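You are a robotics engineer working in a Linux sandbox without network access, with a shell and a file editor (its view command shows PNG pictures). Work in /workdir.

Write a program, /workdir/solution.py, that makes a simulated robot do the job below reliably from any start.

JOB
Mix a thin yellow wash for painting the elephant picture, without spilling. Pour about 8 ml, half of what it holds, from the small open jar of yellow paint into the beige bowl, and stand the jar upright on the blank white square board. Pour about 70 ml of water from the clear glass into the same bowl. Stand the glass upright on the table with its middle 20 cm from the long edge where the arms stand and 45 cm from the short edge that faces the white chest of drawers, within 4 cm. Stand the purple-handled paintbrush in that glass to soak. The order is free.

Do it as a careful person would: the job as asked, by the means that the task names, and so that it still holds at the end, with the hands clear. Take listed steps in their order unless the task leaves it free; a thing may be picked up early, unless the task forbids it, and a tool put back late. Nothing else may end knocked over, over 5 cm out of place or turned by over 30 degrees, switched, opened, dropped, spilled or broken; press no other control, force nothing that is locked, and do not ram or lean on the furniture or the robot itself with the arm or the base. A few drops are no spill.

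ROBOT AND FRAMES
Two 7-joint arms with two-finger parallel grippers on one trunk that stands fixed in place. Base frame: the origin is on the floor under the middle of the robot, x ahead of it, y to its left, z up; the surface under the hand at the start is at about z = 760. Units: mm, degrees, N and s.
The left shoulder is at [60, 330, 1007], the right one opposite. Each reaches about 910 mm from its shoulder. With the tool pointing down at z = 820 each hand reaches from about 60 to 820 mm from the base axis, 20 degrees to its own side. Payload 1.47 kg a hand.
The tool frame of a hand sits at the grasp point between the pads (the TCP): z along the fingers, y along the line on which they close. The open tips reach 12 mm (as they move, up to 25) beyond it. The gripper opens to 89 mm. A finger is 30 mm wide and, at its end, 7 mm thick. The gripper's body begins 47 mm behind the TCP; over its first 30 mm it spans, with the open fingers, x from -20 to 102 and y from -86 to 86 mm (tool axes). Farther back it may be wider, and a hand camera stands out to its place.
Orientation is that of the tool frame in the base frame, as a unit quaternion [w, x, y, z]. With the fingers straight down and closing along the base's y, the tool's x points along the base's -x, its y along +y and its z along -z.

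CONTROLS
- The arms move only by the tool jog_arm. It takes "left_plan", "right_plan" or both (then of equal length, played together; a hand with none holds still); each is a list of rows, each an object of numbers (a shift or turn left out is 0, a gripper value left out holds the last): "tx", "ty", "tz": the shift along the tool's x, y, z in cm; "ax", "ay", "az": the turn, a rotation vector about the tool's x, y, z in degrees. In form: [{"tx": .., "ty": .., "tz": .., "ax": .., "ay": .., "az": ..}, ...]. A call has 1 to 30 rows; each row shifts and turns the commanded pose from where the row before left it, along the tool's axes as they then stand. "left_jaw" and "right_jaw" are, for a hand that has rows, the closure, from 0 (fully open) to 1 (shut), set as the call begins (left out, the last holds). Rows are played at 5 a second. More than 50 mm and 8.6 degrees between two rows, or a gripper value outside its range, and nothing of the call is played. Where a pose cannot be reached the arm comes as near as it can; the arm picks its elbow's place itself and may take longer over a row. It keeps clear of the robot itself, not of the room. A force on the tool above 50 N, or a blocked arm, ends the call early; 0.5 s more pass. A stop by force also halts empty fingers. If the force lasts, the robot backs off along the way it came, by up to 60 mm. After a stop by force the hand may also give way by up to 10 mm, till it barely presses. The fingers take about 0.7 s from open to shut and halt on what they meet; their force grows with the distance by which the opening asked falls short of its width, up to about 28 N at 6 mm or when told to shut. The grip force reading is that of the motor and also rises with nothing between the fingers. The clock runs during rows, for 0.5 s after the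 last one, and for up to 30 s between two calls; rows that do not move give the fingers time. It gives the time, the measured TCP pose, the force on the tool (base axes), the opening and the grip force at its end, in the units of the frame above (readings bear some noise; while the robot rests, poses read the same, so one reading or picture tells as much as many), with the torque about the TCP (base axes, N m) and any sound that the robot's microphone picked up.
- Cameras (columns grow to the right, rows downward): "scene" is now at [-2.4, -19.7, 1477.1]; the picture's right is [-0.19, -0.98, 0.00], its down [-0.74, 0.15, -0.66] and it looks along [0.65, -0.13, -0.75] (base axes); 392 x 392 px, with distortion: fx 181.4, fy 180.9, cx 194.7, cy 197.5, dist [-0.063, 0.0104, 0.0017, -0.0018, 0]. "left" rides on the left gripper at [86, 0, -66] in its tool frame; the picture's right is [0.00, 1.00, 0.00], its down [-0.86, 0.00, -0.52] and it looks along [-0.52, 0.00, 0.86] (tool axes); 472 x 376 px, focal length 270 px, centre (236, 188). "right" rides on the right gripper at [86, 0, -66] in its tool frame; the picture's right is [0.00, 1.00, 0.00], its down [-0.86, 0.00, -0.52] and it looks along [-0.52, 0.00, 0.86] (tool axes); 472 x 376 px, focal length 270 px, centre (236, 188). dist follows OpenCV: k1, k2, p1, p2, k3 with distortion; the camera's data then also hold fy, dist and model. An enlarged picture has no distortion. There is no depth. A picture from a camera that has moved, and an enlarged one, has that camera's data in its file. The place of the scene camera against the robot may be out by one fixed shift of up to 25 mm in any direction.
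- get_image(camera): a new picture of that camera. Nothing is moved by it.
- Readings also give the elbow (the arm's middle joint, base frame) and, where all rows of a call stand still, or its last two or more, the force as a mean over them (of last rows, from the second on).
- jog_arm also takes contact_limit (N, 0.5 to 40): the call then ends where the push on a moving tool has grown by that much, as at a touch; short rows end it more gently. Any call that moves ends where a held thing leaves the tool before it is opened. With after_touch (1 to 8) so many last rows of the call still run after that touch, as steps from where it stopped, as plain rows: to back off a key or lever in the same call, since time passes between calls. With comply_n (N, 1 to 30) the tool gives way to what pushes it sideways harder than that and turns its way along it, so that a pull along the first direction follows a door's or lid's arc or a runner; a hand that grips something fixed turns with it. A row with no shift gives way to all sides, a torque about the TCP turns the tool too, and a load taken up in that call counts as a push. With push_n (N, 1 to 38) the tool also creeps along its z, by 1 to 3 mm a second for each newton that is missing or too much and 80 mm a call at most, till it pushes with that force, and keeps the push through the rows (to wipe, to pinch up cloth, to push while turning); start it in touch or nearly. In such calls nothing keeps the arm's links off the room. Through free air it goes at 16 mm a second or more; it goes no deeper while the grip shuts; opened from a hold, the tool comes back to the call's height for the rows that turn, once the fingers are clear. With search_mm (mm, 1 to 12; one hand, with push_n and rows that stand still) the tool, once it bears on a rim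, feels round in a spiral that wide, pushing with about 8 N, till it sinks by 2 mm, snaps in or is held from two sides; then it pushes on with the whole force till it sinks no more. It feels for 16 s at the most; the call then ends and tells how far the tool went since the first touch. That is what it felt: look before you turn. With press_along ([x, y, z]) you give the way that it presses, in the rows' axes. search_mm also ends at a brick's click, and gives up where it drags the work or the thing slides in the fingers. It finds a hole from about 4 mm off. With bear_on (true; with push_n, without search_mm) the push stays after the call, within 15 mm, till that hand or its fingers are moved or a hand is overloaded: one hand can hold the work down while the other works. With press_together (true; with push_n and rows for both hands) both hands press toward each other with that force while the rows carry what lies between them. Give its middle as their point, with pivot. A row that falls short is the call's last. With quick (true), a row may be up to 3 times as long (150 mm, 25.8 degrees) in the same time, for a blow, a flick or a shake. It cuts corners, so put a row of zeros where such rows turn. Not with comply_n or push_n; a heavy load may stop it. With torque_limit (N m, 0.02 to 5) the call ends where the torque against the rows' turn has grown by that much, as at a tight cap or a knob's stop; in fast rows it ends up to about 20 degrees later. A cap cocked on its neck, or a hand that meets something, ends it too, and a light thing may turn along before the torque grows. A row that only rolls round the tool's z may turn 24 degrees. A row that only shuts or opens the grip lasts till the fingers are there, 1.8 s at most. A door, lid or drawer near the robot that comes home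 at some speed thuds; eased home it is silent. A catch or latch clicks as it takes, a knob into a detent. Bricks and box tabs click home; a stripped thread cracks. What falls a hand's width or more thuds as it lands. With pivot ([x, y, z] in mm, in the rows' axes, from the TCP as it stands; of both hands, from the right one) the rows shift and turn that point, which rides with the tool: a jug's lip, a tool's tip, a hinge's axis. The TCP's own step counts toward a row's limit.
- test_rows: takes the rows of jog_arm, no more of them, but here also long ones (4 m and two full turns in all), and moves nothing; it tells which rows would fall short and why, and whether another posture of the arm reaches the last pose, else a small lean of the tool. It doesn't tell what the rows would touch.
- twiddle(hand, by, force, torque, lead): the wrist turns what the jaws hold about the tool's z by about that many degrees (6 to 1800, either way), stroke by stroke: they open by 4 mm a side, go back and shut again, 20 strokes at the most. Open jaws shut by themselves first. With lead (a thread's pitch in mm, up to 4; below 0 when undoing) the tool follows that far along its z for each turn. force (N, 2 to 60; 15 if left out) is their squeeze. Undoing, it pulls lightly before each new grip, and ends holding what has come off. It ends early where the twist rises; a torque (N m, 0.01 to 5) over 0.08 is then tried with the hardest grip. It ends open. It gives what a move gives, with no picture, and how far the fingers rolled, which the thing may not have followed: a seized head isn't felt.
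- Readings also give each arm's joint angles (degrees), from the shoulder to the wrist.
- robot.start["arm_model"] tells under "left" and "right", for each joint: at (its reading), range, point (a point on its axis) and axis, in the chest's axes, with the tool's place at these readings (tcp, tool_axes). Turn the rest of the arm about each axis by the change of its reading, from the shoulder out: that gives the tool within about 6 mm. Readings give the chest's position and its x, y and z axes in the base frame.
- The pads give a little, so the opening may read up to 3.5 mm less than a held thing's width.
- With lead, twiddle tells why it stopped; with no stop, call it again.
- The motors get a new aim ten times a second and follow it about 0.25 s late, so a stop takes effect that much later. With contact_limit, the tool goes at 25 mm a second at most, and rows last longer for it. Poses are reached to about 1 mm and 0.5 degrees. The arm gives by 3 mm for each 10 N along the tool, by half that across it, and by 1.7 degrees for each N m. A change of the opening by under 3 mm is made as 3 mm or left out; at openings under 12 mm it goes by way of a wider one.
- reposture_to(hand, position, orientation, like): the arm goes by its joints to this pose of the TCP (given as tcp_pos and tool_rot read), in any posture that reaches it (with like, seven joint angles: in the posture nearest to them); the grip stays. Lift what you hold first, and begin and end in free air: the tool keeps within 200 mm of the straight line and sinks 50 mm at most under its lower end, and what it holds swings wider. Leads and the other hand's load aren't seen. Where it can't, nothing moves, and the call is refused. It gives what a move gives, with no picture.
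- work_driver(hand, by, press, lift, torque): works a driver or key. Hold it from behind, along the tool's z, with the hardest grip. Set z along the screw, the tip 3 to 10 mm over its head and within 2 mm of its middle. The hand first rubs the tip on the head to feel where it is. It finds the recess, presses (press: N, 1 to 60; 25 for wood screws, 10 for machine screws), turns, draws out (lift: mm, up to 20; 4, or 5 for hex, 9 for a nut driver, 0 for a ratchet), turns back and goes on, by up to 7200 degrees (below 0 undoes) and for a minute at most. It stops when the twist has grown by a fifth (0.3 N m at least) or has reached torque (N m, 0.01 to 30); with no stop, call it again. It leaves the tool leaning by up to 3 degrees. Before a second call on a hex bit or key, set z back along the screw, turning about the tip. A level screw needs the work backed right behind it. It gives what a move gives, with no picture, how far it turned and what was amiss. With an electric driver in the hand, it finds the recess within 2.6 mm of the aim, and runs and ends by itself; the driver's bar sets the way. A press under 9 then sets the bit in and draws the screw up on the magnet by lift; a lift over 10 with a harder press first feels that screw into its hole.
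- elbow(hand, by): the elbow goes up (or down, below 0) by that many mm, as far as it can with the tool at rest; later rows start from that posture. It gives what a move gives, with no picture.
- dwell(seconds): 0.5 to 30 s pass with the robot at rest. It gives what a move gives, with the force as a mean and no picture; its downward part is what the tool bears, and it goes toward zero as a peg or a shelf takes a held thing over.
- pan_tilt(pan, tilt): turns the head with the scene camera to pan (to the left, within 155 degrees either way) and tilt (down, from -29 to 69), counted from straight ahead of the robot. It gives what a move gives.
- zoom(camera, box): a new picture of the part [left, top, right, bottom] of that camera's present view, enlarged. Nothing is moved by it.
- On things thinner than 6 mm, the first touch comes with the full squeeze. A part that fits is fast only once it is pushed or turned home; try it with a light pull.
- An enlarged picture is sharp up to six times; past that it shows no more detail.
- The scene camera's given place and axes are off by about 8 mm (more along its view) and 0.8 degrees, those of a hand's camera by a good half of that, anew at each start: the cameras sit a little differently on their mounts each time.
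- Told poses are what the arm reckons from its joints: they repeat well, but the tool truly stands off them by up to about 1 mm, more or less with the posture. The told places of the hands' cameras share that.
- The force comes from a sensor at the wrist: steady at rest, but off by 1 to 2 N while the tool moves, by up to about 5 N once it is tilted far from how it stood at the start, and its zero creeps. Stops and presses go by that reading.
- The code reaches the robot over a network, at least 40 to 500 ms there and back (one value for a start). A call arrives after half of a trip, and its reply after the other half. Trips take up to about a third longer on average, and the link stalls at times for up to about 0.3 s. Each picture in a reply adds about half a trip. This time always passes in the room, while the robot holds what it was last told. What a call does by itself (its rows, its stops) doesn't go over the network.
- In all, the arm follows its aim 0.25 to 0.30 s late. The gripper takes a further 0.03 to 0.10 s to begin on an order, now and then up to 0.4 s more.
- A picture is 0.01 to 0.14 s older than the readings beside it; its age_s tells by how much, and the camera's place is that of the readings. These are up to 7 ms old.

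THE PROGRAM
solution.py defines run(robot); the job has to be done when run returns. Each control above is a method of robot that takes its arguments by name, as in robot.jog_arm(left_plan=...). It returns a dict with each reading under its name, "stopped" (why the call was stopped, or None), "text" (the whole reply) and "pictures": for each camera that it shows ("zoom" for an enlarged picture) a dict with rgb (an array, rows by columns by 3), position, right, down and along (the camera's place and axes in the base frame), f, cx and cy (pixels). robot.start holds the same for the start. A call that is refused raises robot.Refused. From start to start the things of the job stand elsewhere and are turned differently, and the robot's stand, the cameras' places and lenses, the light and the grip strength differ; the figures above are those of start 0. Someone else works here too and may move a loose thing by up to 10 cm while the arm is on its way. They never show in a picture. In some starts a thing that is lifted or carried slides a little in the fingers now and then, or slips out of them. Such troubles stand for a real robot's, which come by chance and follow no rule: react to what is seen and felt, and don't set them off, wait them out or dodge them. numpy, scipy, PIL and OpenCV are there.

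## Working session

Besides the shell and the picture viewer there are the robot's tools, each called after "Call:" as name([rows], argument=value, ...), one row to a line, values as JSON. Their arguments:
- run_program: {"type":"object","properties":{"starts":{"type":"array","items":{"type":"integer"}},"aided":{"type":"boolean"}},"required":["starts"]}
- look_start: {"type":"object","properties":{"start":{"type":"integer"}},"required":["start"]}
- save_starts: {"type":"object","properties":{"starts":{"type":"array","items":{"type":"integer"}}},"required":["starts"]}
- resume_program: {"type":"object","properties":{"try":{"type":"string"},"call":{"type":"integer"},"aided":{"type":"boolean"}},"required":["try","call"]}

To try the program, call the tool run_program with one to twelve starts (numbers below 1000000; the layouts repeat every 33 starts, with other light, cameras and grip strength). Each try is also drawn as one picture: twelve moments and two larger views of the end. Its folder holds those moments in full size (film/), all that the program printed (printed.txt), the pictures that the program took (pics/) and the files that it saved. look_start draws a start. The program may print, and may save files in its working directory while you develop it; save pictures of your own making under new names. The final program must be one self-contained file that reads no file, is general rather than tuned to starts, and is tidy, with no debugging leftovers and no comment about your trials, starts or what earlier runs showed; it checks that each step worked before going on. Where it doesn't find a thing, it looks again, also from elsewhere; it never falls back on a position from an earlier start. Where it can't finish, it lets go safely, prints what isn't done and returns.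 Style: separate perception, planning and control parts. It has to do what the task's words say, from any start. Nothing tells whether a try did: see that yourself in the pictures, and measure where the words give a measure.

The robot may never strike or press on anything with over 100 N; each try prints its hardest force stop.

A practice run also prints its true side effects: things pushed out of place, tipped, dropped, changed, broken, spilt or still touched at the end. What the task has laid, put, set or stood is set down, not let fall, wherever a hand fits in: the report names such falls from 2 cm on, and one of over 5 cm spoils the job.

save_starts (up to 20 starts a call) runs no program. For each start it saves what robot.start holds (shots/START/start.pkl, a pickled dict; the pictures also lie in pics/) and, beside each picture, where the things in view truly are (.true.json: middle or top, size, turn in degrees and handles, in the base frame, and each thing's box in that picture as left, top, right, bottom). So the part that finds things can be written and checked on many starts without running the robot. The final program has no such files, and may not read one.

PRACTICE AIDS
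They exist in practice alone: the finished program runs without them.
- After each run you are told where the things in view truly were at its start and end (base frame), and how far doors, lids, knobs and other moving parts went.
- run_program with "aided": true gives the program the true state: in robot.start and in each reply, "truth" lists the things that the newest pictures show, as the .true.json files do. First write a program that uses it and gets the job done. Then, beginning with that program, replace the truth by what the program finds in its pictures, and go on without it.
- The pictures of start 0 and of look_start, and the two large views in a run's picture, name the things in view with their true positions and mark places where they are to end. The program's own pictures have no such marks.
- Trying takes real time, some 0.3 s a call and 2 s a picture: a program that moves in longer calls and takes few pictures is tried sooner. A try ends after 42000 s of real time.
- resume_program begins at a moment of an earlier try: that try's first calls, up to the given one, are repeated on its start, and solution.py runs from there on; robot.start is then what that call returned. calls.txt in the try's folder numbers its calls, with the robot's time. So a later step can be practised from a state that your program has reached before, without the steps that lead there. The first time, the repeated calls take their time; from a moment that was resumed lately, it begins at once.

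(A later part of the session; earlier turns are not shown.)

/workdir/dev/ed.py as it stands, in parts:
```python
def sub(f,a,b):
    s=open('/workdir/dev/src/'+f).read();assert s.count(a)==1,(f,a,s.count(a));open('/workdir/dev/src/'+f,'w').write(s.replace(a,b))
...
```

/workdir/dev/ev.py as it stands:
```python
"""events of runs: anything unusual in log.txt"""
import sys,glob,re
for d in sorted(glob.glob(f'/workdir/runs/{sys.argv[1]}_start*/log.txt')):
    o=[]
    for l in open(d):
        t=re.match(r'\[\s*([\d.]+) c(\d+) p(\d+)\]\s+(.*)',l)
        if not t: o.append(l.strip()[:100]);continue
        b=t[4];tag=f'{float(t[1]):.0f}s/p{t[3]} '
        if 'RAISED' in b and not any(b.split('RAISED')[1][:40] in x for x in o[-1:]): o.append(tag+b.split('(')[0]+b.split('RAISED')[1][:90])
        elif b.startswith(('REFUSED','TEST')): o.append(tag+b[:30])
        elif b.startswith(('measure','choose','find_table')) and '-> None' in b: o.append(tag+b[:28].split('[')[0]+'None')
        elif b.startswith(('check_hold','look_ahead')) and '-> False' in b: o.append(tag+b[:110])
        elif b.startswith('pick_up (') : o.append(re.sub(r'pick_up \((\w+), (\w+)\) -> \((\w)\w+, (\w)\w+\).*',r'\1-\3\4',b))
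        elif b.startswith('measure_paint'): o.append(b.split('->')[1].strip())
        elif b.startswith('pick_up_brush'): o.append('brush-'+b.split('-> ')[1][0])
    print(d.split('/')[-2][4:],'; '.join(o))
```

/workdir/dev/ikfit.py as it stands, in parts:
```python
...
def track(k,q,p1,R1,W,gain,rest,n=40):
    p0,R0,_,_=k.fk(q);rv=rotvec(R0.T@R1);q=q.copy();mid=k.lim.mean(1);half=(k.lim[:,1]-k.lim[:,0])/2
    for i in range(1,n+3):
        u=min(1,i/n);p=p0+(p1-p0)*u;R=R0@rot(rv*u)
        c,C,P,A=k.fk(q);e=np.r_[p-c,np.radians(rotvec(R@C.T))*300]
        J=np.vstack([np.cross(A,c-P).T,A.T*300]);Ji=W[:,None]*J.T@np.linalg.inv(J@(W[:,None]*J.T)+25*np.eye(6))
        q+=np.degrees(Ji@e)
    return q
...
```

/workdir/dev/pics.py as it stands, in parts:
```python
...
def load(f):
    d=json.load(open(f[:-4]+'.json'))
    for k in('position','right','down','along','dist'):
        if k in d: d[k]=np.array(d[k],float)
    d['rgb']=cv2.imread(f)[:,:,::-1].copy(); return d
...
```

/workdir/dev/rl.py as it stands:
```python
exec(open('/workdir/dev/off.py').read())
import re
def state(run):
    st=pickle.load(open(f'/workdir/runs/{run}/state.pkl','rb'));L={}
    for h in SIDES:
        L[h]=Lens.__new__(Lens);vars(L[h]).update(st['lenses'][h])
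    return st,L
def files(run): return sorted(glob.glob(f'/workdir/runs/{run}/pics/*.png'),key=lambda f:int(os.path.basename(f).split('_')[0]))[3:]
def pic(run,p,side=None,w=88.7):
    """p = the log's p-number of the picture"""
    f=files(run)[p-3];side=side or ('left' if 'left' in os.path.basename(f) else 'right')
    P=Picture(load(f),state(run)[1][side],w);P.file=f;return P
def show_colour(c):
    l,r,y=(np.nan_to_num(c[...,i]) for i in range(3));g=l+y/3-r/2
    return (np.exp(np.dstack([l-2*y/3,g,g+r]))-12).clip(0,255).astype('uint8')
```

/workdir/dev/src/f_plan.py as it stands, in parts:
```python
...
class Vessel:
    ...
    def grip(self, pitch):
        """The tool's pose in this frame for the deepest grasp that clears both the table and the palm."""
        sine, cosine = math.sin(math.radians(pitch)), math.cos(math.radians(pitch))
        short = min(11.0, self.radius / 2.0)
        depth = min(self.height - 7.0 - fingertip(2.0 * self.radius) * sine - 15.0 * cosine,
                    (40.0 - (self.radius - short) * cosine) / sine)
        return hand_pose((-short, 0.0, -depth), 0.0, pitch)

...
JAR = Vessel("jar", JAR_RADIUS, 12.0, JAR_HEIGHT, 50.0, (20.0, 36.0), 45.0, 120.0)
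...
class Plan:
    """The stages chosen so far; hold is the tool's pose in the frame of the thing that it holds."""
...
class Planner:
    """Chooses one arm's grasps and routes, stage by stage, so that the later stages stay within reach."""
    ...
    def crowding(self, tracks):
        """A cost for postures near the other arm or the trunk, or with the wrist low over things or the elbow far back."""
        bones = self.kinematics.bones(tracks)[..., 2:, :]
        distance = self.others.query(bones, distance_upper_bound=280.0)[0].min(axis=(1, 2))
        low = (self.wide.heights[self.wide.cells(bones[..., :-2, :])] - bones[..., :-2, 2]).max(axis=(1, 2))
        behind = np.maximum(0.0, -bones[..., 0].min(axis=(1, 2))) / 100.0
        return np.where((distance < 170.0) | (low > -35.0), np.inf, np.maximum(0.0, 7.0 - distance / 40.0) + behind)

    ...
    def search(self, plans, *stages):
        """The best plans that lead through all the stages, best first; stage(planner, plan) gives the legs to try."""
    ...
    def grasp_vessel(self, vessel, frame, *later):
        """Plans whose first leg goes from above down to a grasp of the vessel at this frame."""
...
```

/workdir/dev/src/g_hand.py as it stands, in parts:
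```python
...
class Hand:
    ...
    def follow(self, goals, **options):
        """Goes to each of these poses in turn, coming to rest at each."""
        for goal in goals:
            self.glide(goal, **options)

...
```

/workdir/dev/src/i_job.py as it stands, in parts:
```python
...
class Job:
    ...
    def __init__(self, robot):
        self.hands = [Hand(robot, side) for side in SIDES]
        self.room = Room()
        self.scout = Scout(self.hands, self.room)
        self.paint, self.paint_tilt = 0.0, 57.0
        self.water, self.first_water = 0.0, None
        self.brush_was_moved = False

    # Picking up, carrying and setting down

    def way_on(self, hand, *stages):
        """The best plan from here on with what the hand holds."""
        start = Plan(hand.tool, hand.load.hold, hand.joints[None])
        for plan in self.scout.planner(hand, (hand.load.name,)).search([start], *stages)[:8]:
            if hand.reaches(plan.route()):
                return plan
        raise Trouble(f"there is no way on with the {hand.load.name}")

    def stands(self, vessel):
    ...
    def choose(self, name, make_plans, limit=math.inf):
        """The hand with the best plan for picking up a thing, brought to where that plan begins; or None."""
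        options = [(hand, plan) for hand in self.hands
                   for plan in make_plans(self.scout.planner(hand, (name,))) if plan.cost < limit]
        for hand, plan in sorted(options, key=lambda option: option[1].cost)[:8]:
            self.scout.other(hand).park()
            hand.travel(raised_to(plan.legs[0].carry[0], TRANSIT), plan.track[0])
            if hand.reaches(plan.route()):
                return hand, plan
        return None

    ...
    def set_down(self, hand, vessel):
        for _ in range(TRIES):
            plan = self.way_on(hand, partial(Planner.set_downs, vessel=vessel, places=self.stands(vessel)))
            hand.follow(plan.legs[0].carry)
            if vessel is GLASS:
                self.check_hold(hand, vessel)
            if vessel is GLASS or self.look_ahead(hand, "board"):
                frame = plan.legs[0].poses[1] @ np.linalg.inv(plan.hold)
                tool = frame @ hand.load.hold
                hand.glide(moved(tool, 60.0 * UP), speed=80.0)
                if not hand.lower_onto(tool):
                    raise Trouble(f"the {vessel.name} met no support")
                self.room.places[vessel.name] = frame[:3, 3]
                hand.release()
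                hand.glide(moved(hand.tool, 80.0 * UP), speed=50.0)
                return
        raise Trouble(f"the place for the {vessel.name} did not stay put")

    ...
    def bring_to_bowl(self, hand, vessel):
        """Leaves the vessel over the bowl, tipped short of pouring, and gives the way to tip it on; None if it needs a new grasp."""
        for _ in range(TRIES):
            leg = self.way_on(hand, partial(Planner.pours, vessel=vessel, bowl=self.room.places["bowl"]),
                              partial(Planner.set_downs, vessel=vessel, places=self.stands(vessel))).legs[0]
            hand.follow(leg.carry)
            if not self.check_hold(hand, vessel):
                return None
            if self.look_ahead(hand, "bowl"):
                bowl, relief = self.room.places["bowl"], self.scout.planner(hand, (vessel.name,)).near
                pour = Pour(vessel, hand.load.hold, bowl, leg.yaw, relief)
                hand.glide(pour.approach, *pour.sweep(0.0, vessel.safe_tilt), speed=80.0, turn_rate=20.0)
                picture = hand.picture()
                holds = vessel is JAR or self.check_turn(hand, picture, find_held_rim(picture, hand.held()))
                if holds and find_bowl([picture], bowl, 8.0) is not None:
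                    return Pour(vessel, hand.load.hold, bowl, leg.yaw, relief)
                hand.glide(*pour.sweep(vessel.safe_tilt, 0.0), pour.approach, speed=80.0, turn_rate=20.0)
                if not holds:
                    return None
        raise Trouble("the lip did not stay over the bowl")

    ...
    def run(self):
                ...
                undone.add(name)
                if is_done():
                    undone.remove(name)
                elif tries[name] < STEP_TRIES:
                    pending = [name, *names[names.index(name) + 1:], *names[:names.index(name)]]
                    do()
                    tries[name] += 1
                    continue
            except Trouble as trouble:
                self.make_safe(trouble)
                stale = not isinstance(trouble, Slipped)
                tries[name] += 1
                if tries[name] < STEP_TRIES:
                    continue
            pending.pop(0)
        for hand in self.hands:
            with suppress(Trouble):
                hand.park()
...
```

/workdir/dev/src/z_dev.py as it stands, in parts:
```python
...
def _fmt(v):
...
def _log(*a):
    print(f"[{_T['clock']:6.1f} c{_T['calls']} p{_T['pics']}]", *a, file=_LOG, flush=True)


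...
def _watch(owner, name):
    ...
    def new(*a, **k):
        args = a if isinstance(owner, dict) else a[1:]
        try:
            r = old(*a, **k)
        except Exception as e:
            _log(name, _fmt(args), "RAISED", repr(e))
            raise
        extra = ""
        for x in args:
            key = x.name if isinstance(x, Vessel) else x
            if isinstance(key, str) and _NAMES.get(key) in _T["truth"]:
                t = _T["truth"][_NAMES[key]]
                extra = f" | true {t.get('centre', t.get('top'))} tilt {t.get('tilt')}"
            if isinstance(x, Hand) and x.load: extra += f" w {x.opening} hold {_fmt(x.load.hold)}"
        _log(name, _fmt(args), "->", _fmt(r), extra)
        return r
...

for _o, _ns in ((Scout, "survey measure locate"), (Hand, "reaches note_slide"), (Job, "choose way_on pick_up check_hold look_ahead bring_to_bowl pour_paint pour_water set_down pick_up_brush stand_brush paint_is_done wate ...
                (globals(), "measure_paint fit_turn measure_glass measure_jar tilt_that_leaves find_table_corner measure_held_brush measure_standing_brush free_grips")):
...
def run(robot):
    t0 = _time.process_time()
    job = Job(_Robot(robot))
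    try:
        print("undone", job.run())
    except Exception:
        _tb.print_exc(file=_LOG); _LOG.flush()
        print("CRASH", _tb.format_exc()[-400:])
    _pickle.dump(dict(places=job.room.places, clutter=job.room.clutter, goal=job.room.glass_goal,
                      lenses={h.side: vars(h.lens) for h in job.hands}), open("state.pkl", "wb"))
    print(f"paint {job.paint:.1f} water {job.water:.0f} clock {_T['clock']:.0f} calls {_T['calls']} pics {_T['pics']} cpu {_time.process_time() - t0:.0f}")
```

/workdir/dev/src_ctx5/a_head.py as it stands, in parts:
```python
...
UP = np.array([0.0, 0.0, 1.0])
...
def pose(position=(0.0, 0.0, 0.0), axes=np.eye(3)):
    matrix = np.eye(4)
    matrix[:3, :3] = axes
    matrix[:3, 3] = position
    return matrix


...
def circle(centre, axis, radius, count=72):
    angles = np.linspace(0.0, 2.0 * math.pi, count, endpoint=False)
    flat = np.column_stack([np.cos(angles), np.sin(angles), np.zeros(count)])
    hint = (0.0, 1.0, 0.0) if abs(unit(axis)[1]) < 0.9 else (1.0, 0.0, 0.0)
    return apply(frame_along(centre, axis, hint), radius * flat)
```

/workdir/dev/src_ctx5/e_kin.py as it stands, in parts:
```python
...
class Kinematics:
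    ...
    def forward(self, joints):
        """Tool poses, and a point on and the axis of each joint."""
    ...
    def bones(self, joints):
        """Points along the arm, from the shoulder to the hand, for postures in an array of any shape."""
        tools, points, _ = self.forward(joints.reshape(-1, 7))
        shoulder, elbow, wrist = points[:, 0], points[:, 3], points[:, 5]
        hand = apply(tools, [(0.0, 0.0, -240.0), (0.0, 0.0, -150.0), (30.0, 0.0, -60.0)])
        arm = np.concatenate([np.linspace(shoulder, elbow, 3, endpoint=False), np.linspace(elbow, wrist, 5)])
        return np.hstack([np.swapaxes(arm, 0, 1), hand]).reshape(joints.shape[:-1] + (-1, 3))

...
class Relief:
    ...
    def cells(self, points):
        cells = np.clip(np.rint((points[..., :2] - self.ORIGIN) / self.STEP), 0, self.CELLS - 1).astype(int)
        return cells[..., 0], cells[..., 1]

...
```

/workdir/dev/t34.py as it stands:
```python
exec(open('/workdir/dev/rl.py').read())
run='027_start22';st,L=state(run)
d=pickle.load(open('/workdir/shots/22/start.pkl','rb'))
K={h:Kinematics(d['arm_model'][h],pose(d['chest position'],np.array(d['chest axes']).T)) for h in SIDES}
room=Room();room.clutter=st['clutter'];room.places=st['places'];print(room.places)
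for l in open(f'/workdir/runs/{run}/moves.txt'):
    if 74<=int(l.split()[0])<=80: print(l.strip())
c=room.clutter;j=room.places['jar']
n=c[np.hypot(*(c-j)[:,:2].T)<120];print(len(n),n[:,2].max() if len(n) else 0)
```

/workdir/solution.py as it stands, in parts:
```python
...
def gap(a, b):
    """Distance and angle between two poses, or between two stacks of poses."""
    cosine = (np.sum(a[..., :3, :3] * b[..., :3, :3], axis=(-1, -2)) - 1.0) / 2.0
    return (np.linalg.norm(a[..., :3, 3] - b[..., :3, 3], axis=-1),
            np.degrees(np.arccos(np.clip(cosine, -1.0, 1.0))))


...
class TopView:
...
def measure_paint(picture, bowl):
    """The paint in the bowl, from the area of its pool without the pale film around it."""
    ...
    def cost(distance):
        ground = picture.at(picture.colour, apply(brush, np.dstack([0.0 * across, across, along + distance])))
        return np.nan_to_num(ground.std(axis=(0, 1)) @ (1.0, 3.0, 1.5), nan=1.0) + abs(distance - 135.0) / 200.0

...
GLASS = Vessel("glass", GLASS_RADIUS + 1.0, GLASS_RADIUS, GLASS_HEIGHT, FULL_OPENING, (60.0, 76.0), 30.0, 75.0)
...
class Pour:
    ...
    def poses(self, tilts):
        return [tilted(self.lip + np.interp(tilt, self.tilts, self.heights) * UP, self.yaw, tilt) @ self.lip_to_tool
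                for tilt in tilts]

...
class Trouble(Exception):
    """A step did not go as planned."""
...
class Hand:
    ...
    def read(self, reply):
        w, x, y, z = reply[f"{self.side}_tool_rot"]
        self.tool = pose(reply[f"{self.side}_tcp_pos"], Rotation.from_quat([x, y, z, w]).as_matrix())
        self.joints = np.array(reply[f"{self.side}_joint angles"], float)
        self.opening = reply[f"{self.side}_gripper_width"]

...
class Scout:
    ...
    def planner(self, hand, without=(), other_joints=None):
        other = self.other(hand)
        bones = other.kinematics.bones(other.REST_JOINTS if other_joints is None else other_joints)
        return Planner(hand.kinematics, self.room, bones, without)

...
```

```bash
cd /workdir && cat >> dev/t34.py <<'EOF'
room.places['jar']=np.array([518.,44.6,798]);j=room.places['jar']
REST=np.array([-60.0, -10.0, 0.0, 100.0, 0.0, 80.0, 0.0])
pl=Planner(K['right'],room,K['left'].bones(REST),('jar',))
stands=[room.places['board'],*circle(room.places['board'],UP,35.0,6)]
pours=partial(Planner.pours,vessel=JAR,bowl=room.places['bowl']);sd=partial(Planner.set_downs,vessel=JAR,places=stands)
print(K['right'].low,K['right'].high)
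ps=pl.grasp_vessel(JAR,pose(j),pours,sd)
for p in ps: print(round(p.cost,1),[round(l.yaw) for l in p.legs],p.track[0].round(),p.track[-1].round(), pl.others.query(K['right'].bones(p.track[None])[...,2:,:])[0].min().round())
q=np.array([17.,24,18,122,114,27,-145]);T=K['right'].forward(q[None])[0][0];print(T[:3,3])
s=Plan(T,JAR.grip(35),q[None])
a=pl.search([s],pours);print([(round(p.cost,1),round(p.legs[0].yaw),p.track[-1].round()) for p in a])
for p in a:
    legs=list(sd(pl,p));tr,c=K['right'].follow(np.array([p.track[-1]]*len(legs)),np.array([l.carry+l.poses for l in legs]))
    print(round(p.legs[0].yaw),[(round(l.yaw),x.round(1),y.round(1),pl.others.query(K['right'].bones(t[None])[...,2:,:])[0].min().round()) for l,x,y,t in zip(legs,c,pl.crowding(tr[:,::2]),tr) if x<99])
print('left')
pl=Planner(K['left'],room,K['right'].bones(REST),('jar',))
for p in pl.grasp_vessel(JAR,pose(j),pours,sd): print(round(p.cost,1),[round(l.yaw) for l in p.legs])
EOF
python3 dev/t34.py | sed 's/np.float64//g' | tail -n +9
```

```text
[-175. -116. -175.   -3. -175.  -95. -175.] [175. 118. 175. 181. 175. 178. 175.]
5.0 [99, 101, 141] [  52.   18.  -35.  108.   77.   72. -118.] [  56.   54.  -14.   70.   73.   83. -124.] 223.0
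5.0 [89, 101, 141] [  57.   12.  -35.  116.   81.   59. -115.] [  56.   54.  -15.   70.   73.   83. -124.] 223.0
5.1 [59, 101, 141] [  39.    2.    0.  125.  106.   18. -117.] [  43.   53.    6.   71.   58.   74. -120.] 214.0
5.1 [59, 101, 141] [  40.    2.    0.  124.   91.   16. -102.] [  44.   51.    7.   72.   54.   71. -118.] 216.0
5.2 [59, 101, 121] [  40.    2.    0.  124.   91.   16. -102.] [  46.   39.    9.   94.   69.   49. -119.] 216.0
5.2 [59, 101, 121] [  39.    2.    0.  125.  106.   18. -117.] [  45.   40.    8.   94.   75.   53. -124.] 214.0
5.2 [69, 121, 141] [  34.    3.    0.  124.   93.   30. -114.] [  43.   53.    7.   71.   58.   74. -120.] 180.0
5.3 [99, 101, 141] [  54.   17.  -35.  107.   72.   69. -113.] [  57.   52.  -14.   71.   68.   79. -121.] 223.0
5.3 [89, 101, 141] [  58.   11.  -35.  114.   75.   57. -110.] [  57.   52.  -14.   71.   68.   79. -121.] 223.0
5.3 [79, 101, 141] [  62.    7.  -35.  121.   87.   46. -114.] [  57.   54.  -16.   70.   74.   84. -124.] 223.0
[511.48  44.96 829.01]
[]
left
```

```bash
cd /workdir && cat >> dev/t34.py <<'EOF'
print('detail')
pl=Planner(K['right'],room,K['left'].bones(REST),('jar',))
legs=list(pours(pl,s));tr,c=K['right'].follow(np.array([q]*len(legs)),np.array([l.carry+l.poses for l in legs]))
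for l,x,y,t in zip(legs,c,pl.crowding(tr[:,::2]),tr):
    b=K['right'].bones(t[None])[0][...,2:,:];D=pl.others.query(b)[0];i=np.unravel_index(D.argmin(),D.shape)
    print(round(l.yaw),round(l.cost,1),x.round(1),y.round(1),D.min().round(),i,b[i].round(),t[i[0]].round(), (pl.wide.heights[pl.wide.cells(b[..., :-2, :])] - b[..., :-2, 2]).max().round())
print(pl.search([s],sd)[:1] and pl.search([s],sd)[0].cost)
EOF
python3 dev/t34.py | sed 's/np.float64//g;s/np.int64//g' | sed -n '/detail/,$p'; grep -n "" runs/027_start22/moves.txt | awk '$1~/:(7[0-4]|33[6-9]|34[0-9]|35[0-9])$/' | cut -c1-150
```

```text
detail
-79 0.4 inf inf 28.0 ((19), (2)) [  13.  -23. 1091.] [122.  61. -64. 105. 174. -38. -84.] -146.0
-59 0.4 inf inf 16.0 ((28), (2)) [   6.   -9. 1089.] [120.  60. -53.  95. 174. -69. -62.] -146.0
-39 0.4 inf inf 29.0 ((36), (3)) [   1.   -7. 1072.] [-46. -50. 125. 117. 172. -62. -56.] -146.0
-19 0.5 inf inf 30.0 ((27), (5)) [  13.   22. 1016.] [-11. -53. 100. 137. 174. -38. -80.] -157.0
1 0.6 inf inf 65.0 ((89), (5)) [ 10. -64. 992.] [  4. -53.  97. 154. 174. -28. -77.] -130.0
21 0.6 inf inf 153.0 ((88), (5)) [  40. -147. 1015.] [ 21. -55.  79. 171. 174.  -9. -99.] -119.0
41 0.5 inf 2.7 214.0 ((81), (5)) [ 154. -148. 1080.] [115. -37. -48. 165. 109. -40. -96.] -140.0
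61 0.5 inf inf 57.0 ((30), (1)) [ 19. -53. 905.] [ -91. -115.  -62.  180.    8.  135.  -95.] -92.0
81 0.5 4.3 inf 93.0 ((63), (1)) [  19.  -88. 1175.] [-70. -50. 123. 112.   4.  96. -42.] -178.0
101 0.4 1.4 inf 77.0 ((63), (2)) [  13.  -68. 1133.] [-53. -49. 116. 124.  -1.  83. -49.] -178.0
121 0.4 1.2 inf 72.0 ((63), (3)) [  13.  -70. 1089.] [-35. -47. 110. 137.  -7.  69. -52.] -178.0
141 0.4 1.2 inf 92.0 ((63), (5)) [ 76. -47. 979.] [-15. -51. 102. 152.  -9.  52. -58.] -178.0
161 0.4 2.6 inf 100.0 ((63), (6)) [ 70. -59. 940.] [  3. -58.  99. 167.  -3.  34. -68.] -178.0
0.2846806677954038
40:70 148.5 reposture_to left [289.8, 729.2, 1152.5] [-57. -10.  -3. 100.  -0.  80.   0.] 88.8 [-0.1, 0.2, 0.7] 
41:71 150.3 jog_arm left [292.0, 729.5, 1152.0] [-57. -10.  -2. 100.  -1.  80.   0.] 88.8 [0.0, 0.2, 1.2] 
42:72 153.6 reposture_to right [515.3, 37.0, 999.7] [  15.    2.   19.  125.   82.   28. -103.] 88.8 [-0.3, -0.4, -0.1] 
43:74 156.7 jog_arm right [515.4, 36.9, 999.7] [  15.    2.   19.  125.   81.   28. -103.] 49.9 [0.0, 0.1, 0.0] 
212:336 716.3 jog_arm left [289.7, 729.1, 1152.3] [-57. -10.  -3. 100.  -0.  80.   0.] 88.8 [0.4, 0.5, 0.9] 
213:337 719.7 reposture_to right [521.3, 35.9, 999.8] [  49.   17.  -32.  108.   76.   72. -118.] 88.8 [1.1, 0.2, 0.5] 
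214:339 722.8 jog_arm right [521.4, 35.8, 999.6] [  49.   17.  -32.  108.   76.   72. -118.] 49.9 [0.9, 0.0, 0.4] 
215:340 726.5 jog_arm right [521.5, 35.4, 840.8] [  44.   34.  -27.  110.   89.   71. -137.] 49.9 [0.8, -0.3, 0.6] 
216:342 728.8 jog_arm right [521.9, 35.4, 839.5] [  44.   34.  -27.  110.   88.   71. -136.] 49.9 [0.5, 0.1, 0.4] 
217:343 733.2 jog_arm right [521.7, 35.7, 792.0] [  42.   41.  -24.  108.   92.   71. -141.] 49.9 [0.6, 0.0, 0.4] 
218:344 735.7 jog_arm right [521.8, 35.7, 792.0] [  42.   41.  -24.  108.   92.   71. -141.] 30.8 [0.7, 0.1, 0.4] 
219:345 738.6 jog_arm right [520.8, 36.2, 826.9] [  44.   36.  -27.  110.   90.   71. -137.] 30.8 [0.8, 0.2, 0.0] 
220:347 741.0 jog_arm right [520.8, 36.3, 838.3] [  45.   35.  -27.  110.   89.   71. -136.] 30.8 [0.6, 0.1, 0.2] 
221:348 747.7 jog_arm right [310.5, -264.4, 873.8] [  27.   -8.  -52.  153.   41.   77. -150.] 30.8 [0.7, 0.1, -0.2] 
222:349 749.5 jog_arm right [311.5, -265.0, 863.2] [  28.   -4.  -52.  152.   43.   78. -153.] 30.8 [0.8, -0.2, 0.1] 
223:352 755.0 jog_arm right [288.3, -149.1, 862.7] [  36.  -21.  -32.  165.   54.   55. -137.] 30.8 [0.9, 0.3, 0.0] 
224:353 759.4 jog_arm right [288.0, -146.5, 840.5] [ 29. -26.   3. 166.  26.  37. -90.] 30.8 [0.8, 0.2, 0.2] 
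225:355 763.7 jog_arm right [285.6, -137.2, 841.7] [ 18. -12.  34. 150. -13.  55. -42.] 30.8 [0.5, 0.2, 0.3] 
226:357 771.6 jog_arm right [293.9, -170.7, 841.1] [ 26. -28.  -0. 167.  23.  39. -93.] 30.8 [1.0, 0.3, -0.2] 
```

```bash
cd /workdir && cat > /tmp/e.py <<'EOF'
exec(open('dev/ed.py').read())
sub('i_job.py','''        self.brush_was_moved = False

''','''        self.brush_was_moved = False
        self.dead_ends = []

''')
sub('i_job.py','''        """The best plan from here on with what the hand holds."""''','''        """The best plan from here on with what the hand holds, or None."""''')
sub('i_job.py','''        raise Trouble(f"there is no way on with the {hand.load.name}")
''','''        self.dead_ends.append(hand.load.origin)
        return None
''')
sub('i_job.py','''        options = [(hand, plan) for hand in self.hands
                   for plan in make_plans(self.scout.planner(hand, (name,))) if plan.cost < limit]
        for hand, plan in sorted(options, key=lambda option: option[1].cost)[:8]:
''','''        def cost(option):
            grasp = option[1].legs[0].poses[0]
            return option[1].cost + 3.0 * sum(np.less(gap(grasp, tool), (30.0, 15.0)).all() for tool in self.dead_ends)

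        options = [(hand, plan) for hand in self.hands for plan in make_plans(self.scout.planner(hand, (name,)))]
        for hand, plan in sorted((option for option in options if cost(option) < limit), key=cost)[:8]:
''')
sub('i_job.py','''            hand.follow(plan.legs[0].carry)
            if vessel is GLASS:
''','''            if plan is None:
                raise Trouble(f"there is no way to the place for the {vessel.name}")
            hand.follow(plan.legs[0].carry)
            if vessel is GLASS:
''')
sub('i_job.py','''            leg = self.way_on(hand, partial(Planner.pours, vessel=vessel, bowl=self.room.places["bowl"]),
                              partial(Planner.set_downs, vessel=vessel, places=self.stands(vessel))).legs[0]
            hand.follow(leg.carry)
''','''            plan = self.way_on(hand, partial(Planner.pours, vessel=vessel, bowl=self.room.places["bowl"]),
                               partial(Planner.set_downs, vessel=vessel, places=self.stands(vessel)))
            if plan is None:
                return None
            leg = plan.legs[0]
            hand.follow(leg.carry)
''')
sub('i_job.py','''            except Trouble as trouble:
                self.make_safe''','''            except (Trouble, ArithmeticError, LookupError, ValueError) as trouble:
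                self.make_safe''')
sub('z_dev.py','''            _log(name, _fmt(args), "RAISED", repr(e))
''','''            _log(name, _fmt(args), "RAISED", repr(e))
            if not isinstance(e, Trouble) and name in ("do_paint", "do_water", "do_brush", "survey", "locate"): _tb.print_exc(file=_LOG)
''')
sub('z_dev.py','"choose way_on','"do_paint do_water do_brush choose way_on')
sub('z_dev.py','''print("CRASH", _tb.format_exc()[-400:])''','''print("CRASH", _tb.format_exc()[-120:])''')
EOF
python3 /tmp/e.py && dev/build.sh dev && sed -i "s/('measure','choose','find_table')/('measure','choose','find_table','way_on')/; s/('check_hold','look_ahead')/('check_hold','look_ahead','note_slide')/" dev/ev.py && python3 -m pyflakes solution.py 2>&1 | head; python3 - <<'EOF'
exec(open('/workdir/dev/rl.py').read())
P=pic('027_start36',37,'left',30.8);print(P.file,measure_paint(P,state('027_start36')[0]['places']['bowl']))
EOF
```

```text
1960 solution.py
python3.13: No module named pyflakes
/workdir/runs/027_start36/pics/119_right.png 2.0190039235526034
```

Call:
run_program(starts=[36,37,45,19,20,22,23,24,50,47], aided=true)

```text
start 36: the program ran to its end; ended at 478 s after 200 calls; force stops 0; side effects: none; picture: runs/028_start36/film.png
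truly, at the start (base frame, mm): paint jar middle [666.0, 270.0, 779.0], turned -103.0 degrees; bead bowl middle [362.0, -99.0, 781.0], turned 73.0 degrees; blank board middle [313.0, 402.0, 762.0], turned -91.0 degrees; rinsing glass middle [804.0, -263.0, 803.0], turned -104.0 degrees; craft table top top [620.0, 50.0, 760.0], turned -90.0 degrees; flat paintbrush middle [362.0, 7.0, 763.0], turned -8.0 degrees; marker cap middle [593.0, 185.0, 766.0], turned 75.0 degrees; stick-on mirror middle [541.0, 326.0, 762.0], turned -90.0 degrees; tape roll middle [530.0, -137.0, 763.0], turned 96.0 degrees; eraser middle [520.0, -250.0, 766.0], turned -65.0 degrees; stick-on mirror middle [568.0, 331.0, 762.0], turned -90.0 degrees; backing card middle [550.0, 350.0, 760.0], turned -78.0 degrees; stick-on mirror middle [532.0, 369.0, 762.0], turned -90.0 degrees; marker pen middle [644.0, 172.0, 766.0], turned 75.0 degrees; stick-on mirror middle [559.0, 374.0, 762.0], turned -90.0 degrees; elephant picture middle [631.0, 29.0, 762.0], turned -107.0 degrees
truly, at the end (base frame, mm): paint jar middle [317.0, 400.0, 784.0], turned -60.0 degrees; bead bowl middle [362.0, -99.0, 781.0], turned 73.0 degrees; blank board middle [313.0, 402.0, 762.0], turned -91.0 degrees; rinsing glass middle [411.0, -252.0, 803.0], turned -62.0 degrees; craft table top top [620.0, 50.0, 760.0], turned -90.0 degrees; flat paintbrush middle [399.0, -278.0, 845.0], turned 60.0 degrees
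truly, parts that move: glue pump slides from 0 (shut) to 13 (open) mm: -0 at the start, -0 to -0 on the way, -0 at the end; shavings drawer slides from 0 (shut) to 52 (open) mm: -0 at the start, -0 to -0 on the way, -0 at the end; dryer switch slides from 0 (shut) to 16 (open) mm: -0 at the start, -0 to -0 on the way, -0 at the end
undone []
paint 7.9 water 71 clock 478 calls 200 pics 57 cpu 44

start 37: the program ran to its end; ended at 435 s after 196 calls; force stops 0; side effects: none; picture: runs/028_start37/film.png
truly, at the start (base frame, mm): paint jar middle [530.0, 253.0, 779.0], turned 161.0 degrees; bead bowl middle [310.0, -40.0, 781.0], turned 97.0 degrees; blank board middle [318.0, 144.0, 762.0], turned 77.0 degrees; rinsing glass middle [873.0, -288.0, 803.0], turned 151.0 degrees; craft table top top [620.0, 50.0, 760.0], turned -90.0 degrees; flat paintbrush middle [568.0, -54.0, 767.0], turned 45.0 degrees; eraser middle [520.0, -250.0, 766.0], turned -65.0 degrees; tape roll middle [530.0, -137.0, 763.0], turned 96.0 degrees; mixing cup middle [650.0, -195.0, 776.0], turned -90.0 degrees; pencil middle [634.0, -142.0, 763.0], turned -14.0 degrees; dryer switch middle [676.0, -385.0, 810.0], slid to 0.0 (shut 0.0, open 16.0); colouring pencil middle [571.0, -473.0, 763.0], turned -2.0 degrees; craft dryer middle [669.0, -383.0, 783.0], turned 160.0 degrees; colouring pencil middle [577.0, -504.0, 763.0], turned 1.0 degrees; marker cap middle [593.0, 185.0, 766.0], turned 75.0 degrees
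truly, at the end (base frame, mm): paint jar middle [318.0, 148.0, 784.0], turned 92.0 degrees; bead bowl middle [310.0, -40.0, 781.0], turned 97.0 degrees; blank board middle [318.0, 144.0, 762.0], turned 77.0 degrees; rinsing glass middle [410.0, -247.0, 803.0], turned -147.0 degrees; craft table top top [620.0, 50.0, 760.0], turned -90.0 degrees; flat paintbrush middle [387.0, -263.0, 845.0], turned 40.0 degrees; crumpled paper middle [529.0, -640.0, 783.0], turned -90.0 degrees
truly, parts that move: dryer switch slides from 0 (shut) to 16 (open) mm: 0 at the start, 0 to 0 on the way, 0 at the end; glue pump slides from 0 (shut) to 13 (open) mm: -0 at the start, -0 to -0 on the way, -0 at the end; shavings drawer slides from 0 (shut) to 52 (open) mm: -0 at the start, -0 to -0 on the way, -0 at the end
undone []
paint 7.7 water 75 clock 434 calls 196 pics 57 cpu 46

start 45: the program ran to its end; ended at 438 s after 192 calls; force stops 0; side effects: none; picture: runs/028_start45/film.png
truly, at the start (base frame, mm): paint jar middle [755.0, 259.0, 779.0], turned -112.0 degrees; bead bowl middle [401.0, -51.0, 781.0], turned 125.0 degrees; blank board middle [361.0, 233.0, 762.0], turned -70.0 degrees; rinsing glass middle [831.0, -176.0, 803.0], turned 46.0 degrees; craft table top top [670.0, 50.0, 760.0], turned -90.0 degrees; flat paintbrush middle [618.0, -54.0, 767.0], turned 45.0 degrees
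truly, at the end (base frame, mm): paint jar middle [361.0, 232.0, 784.0], turned 177.0 degrees; bead bowl middle [401.0, -51.0, 781.0], turned 125.0 degrees; blank board middle [361.0, 233.0, 762.0], turned -70.0 degrees; rinsing glass middle [461.0, -247.0, 803.0], turned 80.0 degrees; craft table top top [670.0, 50.0, 760.0], turned -90.0 degrees; flat paintbrush middle [447.0, -223.0, 845.0], turned -60.0 degrees
truly, parts that move: glue pump slides from 0 (shut) to 13 (open) mm: -0 at the start, -0 to -0 on the way, -0 at the end; dryer switch slides from 0 (shut) to 16 (open) mm: -0 at the start, -0 to -0 on the way, -0 at the end; shavings drawer slides from 0 (shut) to 52 (open) mm: -0 at the start, -0 to -0 on the way, -0 at the end
undone []
paint 7.3 water 74 clock 438 calls 192 pics 57 cpu 40

start 19: the program ran to its end; ended at 436 s after 199 calls; force stops 0; side effects: none; picture: runs/028_start19/film.png
truly, at the start (base frame, mm): paint jar middle [536.0, 237.0, 779.0], turned -9.0 degrees; bead bowl middle [322.0, -72.0, 781.0], turned 40.0 degrees; blank board middle [429.0, 188.0, 762.0], turned -90.0 degrees; rinsing glass middle [875.0, -292.0, 803.0], turned -28.0 degrees; craft table top top [620.0, 50.0, 760.0], turned -90.0 degrees; flat paintbrush middle [568.0, -54.0, 767.0], turned 45.0 degrees; eraser middle [520.0, -250.0, 766.0], turned -65.0 degrees; tape roll middle [530.0, -137.0, 763.0], turned 96.0 degrees; mixing cup middle [650.0, -195.0, 776.0], turned -90.0 degrees; marker cap middle [593.0, 185.0, 766.0], turned 75.0 degrees; pencil middle [634.0, -142.0, 763.0], turned -14.0 degrees; dryer switch middle [676.0, -385.0, 810.0], slid to 0.0 (shut 0.0, open 16.0); elephant picture middle [631.0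, 29.0, 762.0], turned -107.0 degrees; colouring pencil middle [571.0, -473.0, 763.0], turned -2.0 degrees; paint jar lid middle [672.0, 73.0, 770.0], turned -90.0 degrees; craft dryer middle [669.0, -383.0, 783.0], turned 160.0 degrees
truly, at the end (base frame, mm): paint jar middle [429.0, 187.0, 784.0], turned 15.0 degrees; bead bowl middle [322.0, -72.0, 781.0], turned 40.0 degrees; blank board middle [429.0, 188.0, 762.0], turned -90.0 degrees; rinsing glass middle [411.0, -247.0, 803.0], turned 32.0 degrees; craft table top top [620.0, 50.0, 760.0], turned -90.0 degrees; flat paintbrush middle [396.0, -272.0, 845.0], turned 60.0 degrees
truly, parts that move: dryer switch slides from 0 (shut) to 16 (open) mm: 0 at the start, 0 to 0 on the way, 0 at the end; glue pump slides from 0 (shut) to 13 (open) mm: -0 at the start, -0 to -0 on the way, -0 at the end; shavings drawer slides from 0 (shut) to 52 (open) mm: -0 at the start, -0 to -0 on the way, -0 at the end
undone []
paint 8.3 water 74 clock 436 calls 199 pics 57 cpu 45

start 20: the program ran to its end; ended at 465 s after 201 calls; force stops 0; side effects: none; picture: runs/028_start20/film.png
truly, at the start (base frame, mm): paint jar middle [570.0, 220.0, 779.0], turned -64.0 degrees; bead bowl middle [376.0, -129.0, 781.0], turned 107.0 degrees; blank board middle [381.0, 78.0, 762.0], turned -104.0 degrees; rinsing glass middle [800.0, -205.0, 803.0], turned -90.0 degrees; craft table top top [670.0, 50.0, 760.0], turned -90.0 degrees; flat paintbrush middle [618.0, -54.0, 767.0], turned 45.0 degrees; eraser middle [570.0, -250.0, 766.0], turned -65.0 degrees; tape roll middle [580.0, -137.0, 763.0], turned 96.0 degrees; mixing cup middle [700.0, -195.0, 776.0], turned -90.0 degrees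; pencil middle [684.0, -142.0, 763.0], turned -14.0 degrees; marker cap middle [643.0, 185.0, 766.0], turned 75.0 degrees
truly, at the end (base frame, mm): paint jar middle [381.0, 78.0, 784.0], turned -23.0 degrees; bead bowl middle [376.0, -129.0, 781.0], turned 107.0 degrees; blank board middle [381.0, 78.0, 762.0], turned -104.0 degrees; rinsing glass middle [460.0, -248.0, 803.0], turned -27.0 degrees; craft table top top [670.0, 50.0, 760.0], turned -90.0 degrees; flat paintbrush middle [466.0, -220.0, 845.0], turned -101.0 degrees
truly, parts that move: glue pump slides from 0 (shut) to 13 (open) mm: -0 at the start, -0 to -0 on the way, -0 at the end; dryer switch slides from 0 (shut) to 16 (open) mm: -0 at the start, -0 to -0 on the way, -0 at the end; shavings drawer slides from 0 (shut) to 52 (open) mm: -0 at the start, -0 to -0 on the way, -0 at the end
undone []
paint 7.7 water 70 clock 465 calls 201 pics 57 cpu 44

start 22: the program ran to its end; ended at 562 s after 217 calls; force stops 0; side effects: none; picture: runs/028_start22/film.png
truly, at the start (base frame, mm): paint jar middle [518.0, 45.0, 779.0], turned -4.0 degrees; bead bowl middle [285.0, -132.0, 781.0], turned 75.0 degrees; blank board middle [346.0, 285.0, 762.0], turned 10.0 degrees; rinsing glass middle [754.0, -276.0, 803.0], turned 26.0 degrees; craft table top top [620.0, 0.0, 760.0], turned -90.0 degrees; flat paintbrush middle [568.0, -104.0, 767.0], turned 45.0 degrees; eraser middle [520.0, -300.0, 766.0], turned -65.0 degrees; tape roll middle [530.0, -187.0, 763.0], turned 96.0 degrees; pencil middle [634.0, -192.0, 763.0], turned -14.0 degrees; mixing cup middle [650.0, -245.0, 776.0], turned -90.0 degrees; dryer switch middle [676.0, -435.0, 810.0], slid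 to -0.0 (shut 0.0, open 16.0); colouring pencil middle [571.0, -523.0, 763.0], turned -2.0 degrees
truly, at the end (base frame, mm): paint jar middle [343.0, 286.0, 784.0], turned 36.0 degrees; bead bowl middle [285.0, -132.0, 781.0], turned 75.0 degrees; blank board middle [346.0, 285.0, 762.0], turned 10.0 degrees; rinsing glass middle [411.0, -299.0, 803.0], turned 83.0 degrees; craft table top top [620.0, 0.0, 760.0], turned -90.0 degrees; flat paintbrush middle [404.0, -271.0, 845.0], turned -80.0 degrees; crumpled paper middle [529.0, -690.0, 783.0], turned -90.0 degrees
truly, parts that move: dryer switch slides from 0 (shut) to 16 (open) mm: -0 at the start, -0 to -0 on the way, -0 at the end; painting turntable turns from 0 (shut) to 360 (open) degrees: 0 at the start, 0 to 0 on the way, 0 at the end; glue pump slides from 0 (shut) to 13 (open) mm: -0 at the start, -0 to -0 on the way, -0 at the end; shavings drawer slides from 0 (shut) to 52 (open) mm: -0 at the start, -0 to -0 on the way, -0 at the end
Mishap: the jar slipped out of the fingers.
undone []
paint 7.1 water 71 clock 562 calls 217 pics 59 cpu 56

start 23: the program ran to its end; ended at 439 s after 202 calls; force stops 0; side effects: none; picture: runs/028_start23/film.png
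truly, at the start (base frame, mm): paint jar middle [730.0, 94.0, 779.0], turned 76.0 degrees; bead bowl middle [312.0, 64.0, 781.0], turned -38.0 degrees; blank board middle [337.0, 283.0, 762.0], turned -64.0 degrees; rinsing glass middle [760.0, -156.0, 803.0], turned 66.0 degrees; craft table top top [620.0, 150.0, 760.0], turned -90.0 degrees; flat paintbrush middle [568.0, 46.0, 767.0], turned 45.0 degrees; eraser middle [520.0, -150.0, 766.0], turned -65.0 degrees; tape roll middle [530.0, -37.0, 763.0], turned 96.0 degrees
truly, at the end (base frame, mm): paint jar middle [339.0, 287.0, 784.0], turned -51.0 degrees; bead bowl middle [312.0, 64.0, 781.0], turned -38.0 degrees; blank board middle [337.0, 283.0, 762.0], turned -64.0 degrees; rinsing glass middle [411.0, -147.0, 803.0], turned 4.0 degrees; craft table top top [620.0, 150.0, 760.0], turned -90.0 degrees; flat paintbrush middle [388.0, -163.0, 845.0], turned 39.0 degrees
truly, parts that move: dryer switch slides from 0 (shut) to 16 (open) mm: -0 at the start, -0 to -0 on the way, -0 at the end; glue pump slides from 0 (shut) to 13 (open) mm: -0 at the start, -0 to -0 on the way, -0 at the end; shavings drawer slides from 0 (shut) to 52 (open) mm: -0 at the start, -0 to -0 on the way, -0 at the end
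undone []
paint 7.8 water 73 clock 439 calls 202 pics 57 cpu 49

start 24: the program ran to its end; ended at 450 s after 207 calls; force stops 0; side effects: none; picture: runs/028_start24/film.png
truly, at the start (base frame, mm): paint jar middle [536.0, 63.0, 779.0], turned 124.0 degrees; bead bowl middle [399.0, -36.0, 781.0], turned 28.0 degrees; blank board middle [357.0, 334.0, 762.0], turned -89.0 degrees; rinsing glass middle [765.0, -242.0, 803.0], turned 44.0 degrees; craft table top top [620.0, 50.0, 760.0], turned -90.0 degrees; flat paintbrush middle [568.0, -54.0, 767.0], turned 45.0 degrees; eraser middle [520.0, -250.0, 766.0], turned -65.0 degrees; tape roll middle [530.0, -137.0, 763.0], turned 96.0 degrees; mixing cup middle [650.0, -195.0, 776.0], turned -90.0 degrees; pencil middle [634.0, -142.0, 763.0], turned -14.0 degrees; dryer switch middle [676.0, -385.0, 810.0], slid to -0.0 (shut 0.0, open 16.0); marker cap middle [593.0, 185.0, 766.0], turned 75.0 degrees; craft dryer middle [669.0, -383.0, 783.0], turned 160.0 degrees; elephant picture middle [631.0, 29.0, 762.0], turned -107.0 degrees; colouring pencil middle [571.0, -473.0, 763.0], turned -2.0 degrees; stick-on mirror middle [541.0, 325.0, 762.0], turned -90.0 degrees
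truly, at the end (base frame, mm): paint jar middle [359.0, 332.0, 784.0], turned 137.0 degrees; bead bowl middle [399.0, -36.0, 781.0], turned 28.0 degrees; blank board middle [357.0, 334.0, 762.0], turned -89.0 degrees; rinsing glass middle [410.0, -250.0, 803.0], turned 77.0 degrees; craft table top top [620.0, 50.0, 760.0], turned -90.0 degrees; flat paintbrush middle [396.0, -274.0, 845.0], turned 59.0 degrees
truly, parts that move: dryer switch slides from 0 (shut) to 16 (open) mm: -0 at the start, -0 to -0 on the way, -0 at the end; glue pump slides from 0 (shut) to 13 (open) mm: -0 at the start, -0 to -0 on the way, -0 at the end; shavings drawer slides from 0 (shut) to 52 (open) mm: -0 at the start, -0 to -0 on the way, -0 at the end
undone []
paint 7.8 water 69 clock 450 calls 207 pics 57 cpu 45

start 50: the program ran to its end; ended at 654 s after 252 calls; force stops 0; side effects: none; picture: runs/028_start50/film.png
truly, at the start (base frame, mm): paint jar middle [714.0, 205.0, 779.0], turned 121.0 degrees; bead bowl middle [328.0, 26.0, 781.0], turned -81.0 degrees; blank board middle [377.0, 347.0, 762.0], turned -83.0 degrees; rinsing glass middle [841.0, -220.0, 803.0], turned -31.0 degrees; craft table top top [670.0, 0.0, 760.0], turned -90.0 degrees; flat paintbrush middle [618.0, -104.0, 767.0], turned 45.0 degrees; tape roll middle [580.0, -187.0, 763.0], turned 96.0 degrees; eraser middle [570.0, -300.0, 766.0], turned -65.0 degrees
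truly, at the end (base frame, mm): paint jar middle [378.0, 345.0, 784.0], turned 160.0 degrees; bead bowl middle [328.0, 26.0, 781.0], turned -81.0 degrees; blank board middle [377.0, 347.0, 762.0], turned -83.0 degrees; rinsing glass middle [458.0, -303.0, 803.0], turned 49.0 degrees; craft table top top [670.0, 0.0, 760.0], turned -90.0 degrees; flat paintbrush middle [465.0, -275.0, 845.0], turned -101.0 degrees
truly, parts that move: painting turntable turns from 0 (shut) to 360 (open) degrees: 0 at the start, 0 to 0 on the way, 0 at the end; glue pump slides from 0 (shut) to 13 (open) mm: -0 at the start, -0 to -0 on the way, -0 at the end; dryer switch slides from 0 (shut) to 16 (open) mm: -0 at the start, -0 to -0 on the way, -0 at the end; shavings drawer slides from 0 (shut) to 52 (open) mm: -0 at the start, -0 to -0 on the way, -0 at the end
undone []
paint 7.7 water 70 clock 654 calls 252 pics 65 cpu 70

start 47: the program ran to its end; ended at 450 s after 199 calls; force stops 0; side effects: none; picture: runs/028_start47/film.png
truly, at the start (base frame, mm): paint jar middle [710.0, 338.0, 779.0], turned -158.0 degrees; bead bowl middle [364.0, 72.0, 781.0], turned -65.0 degrees; blank board middle [448.0, 310.0, 762.0], turned -66.0 degrees; rinsing glass middle [935.0, -252.0, 803.0], turned -60.0 degrees; craft table top top [670.0, 100.0, 760.0], turned -90.0 degrees; flat paintbrush middle [618.0, -4.0, 767.0], turned 45.0 degrees; eraser middle [570.0, -200.0, 766.0], turned -65.0 degrees; tape roll middle [580.0, -87.0, 763.0], turned 96.0 degrees; mixing cup middle [700.0, -145.0, 776.0], turned -90.0 degrees; pencil middle [684.0, -92.0, 763.0], turned -14.0 degrees; dryer switch middle [726.0, -335.0, 810.0], slid to -0.0 (shut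 0.0, open 16.0); colouring pencil middle [621.0, -423.0, 763.0], turned -2.0 degrees; craft dryer middle [719.0, -333.0, 783.0], turned 160.0 degrees; colouring pencil middle [627.0, -454.0, 763.0], turned 1.0 degrees
truly, at the end (base frame, mm): paint jar middle [449.0, 312.0, 784.0], turned 156.0 degrees; bead bowl middle [364.0, 72.0, 781.0], turned -65.0 degrees; blank board middle [448.0, 310.0, 762.0], turned -66.0 degrees; rinsing glass middle [461.0, -201.0, 803.0], turned 12.0 degrees; craft table top top [670.0, 100.0, 760.0], turned -90.0 degrees; flat paintbrush middle [447.0, -226.0, 845.0], turned 61.0 degrees
truly, parts that move: dryer switch slides from 0 (shut) to 16 (open) mm: -0 at the start, -0 to -0 on the way, -0 at the end; glue pump slides from 0 (shut) to 13 (open) mm: -0 at the start, -0 to -0 on the way, -0 at the end; shavings drawer slides from 0 (shut) to 52 (open) mm: -0 at the start, -0 to -0 on the way, -0 at the end
undone []
paint 8.2 water 72 clock 450 calls 199 pics 58 cpu 38
```

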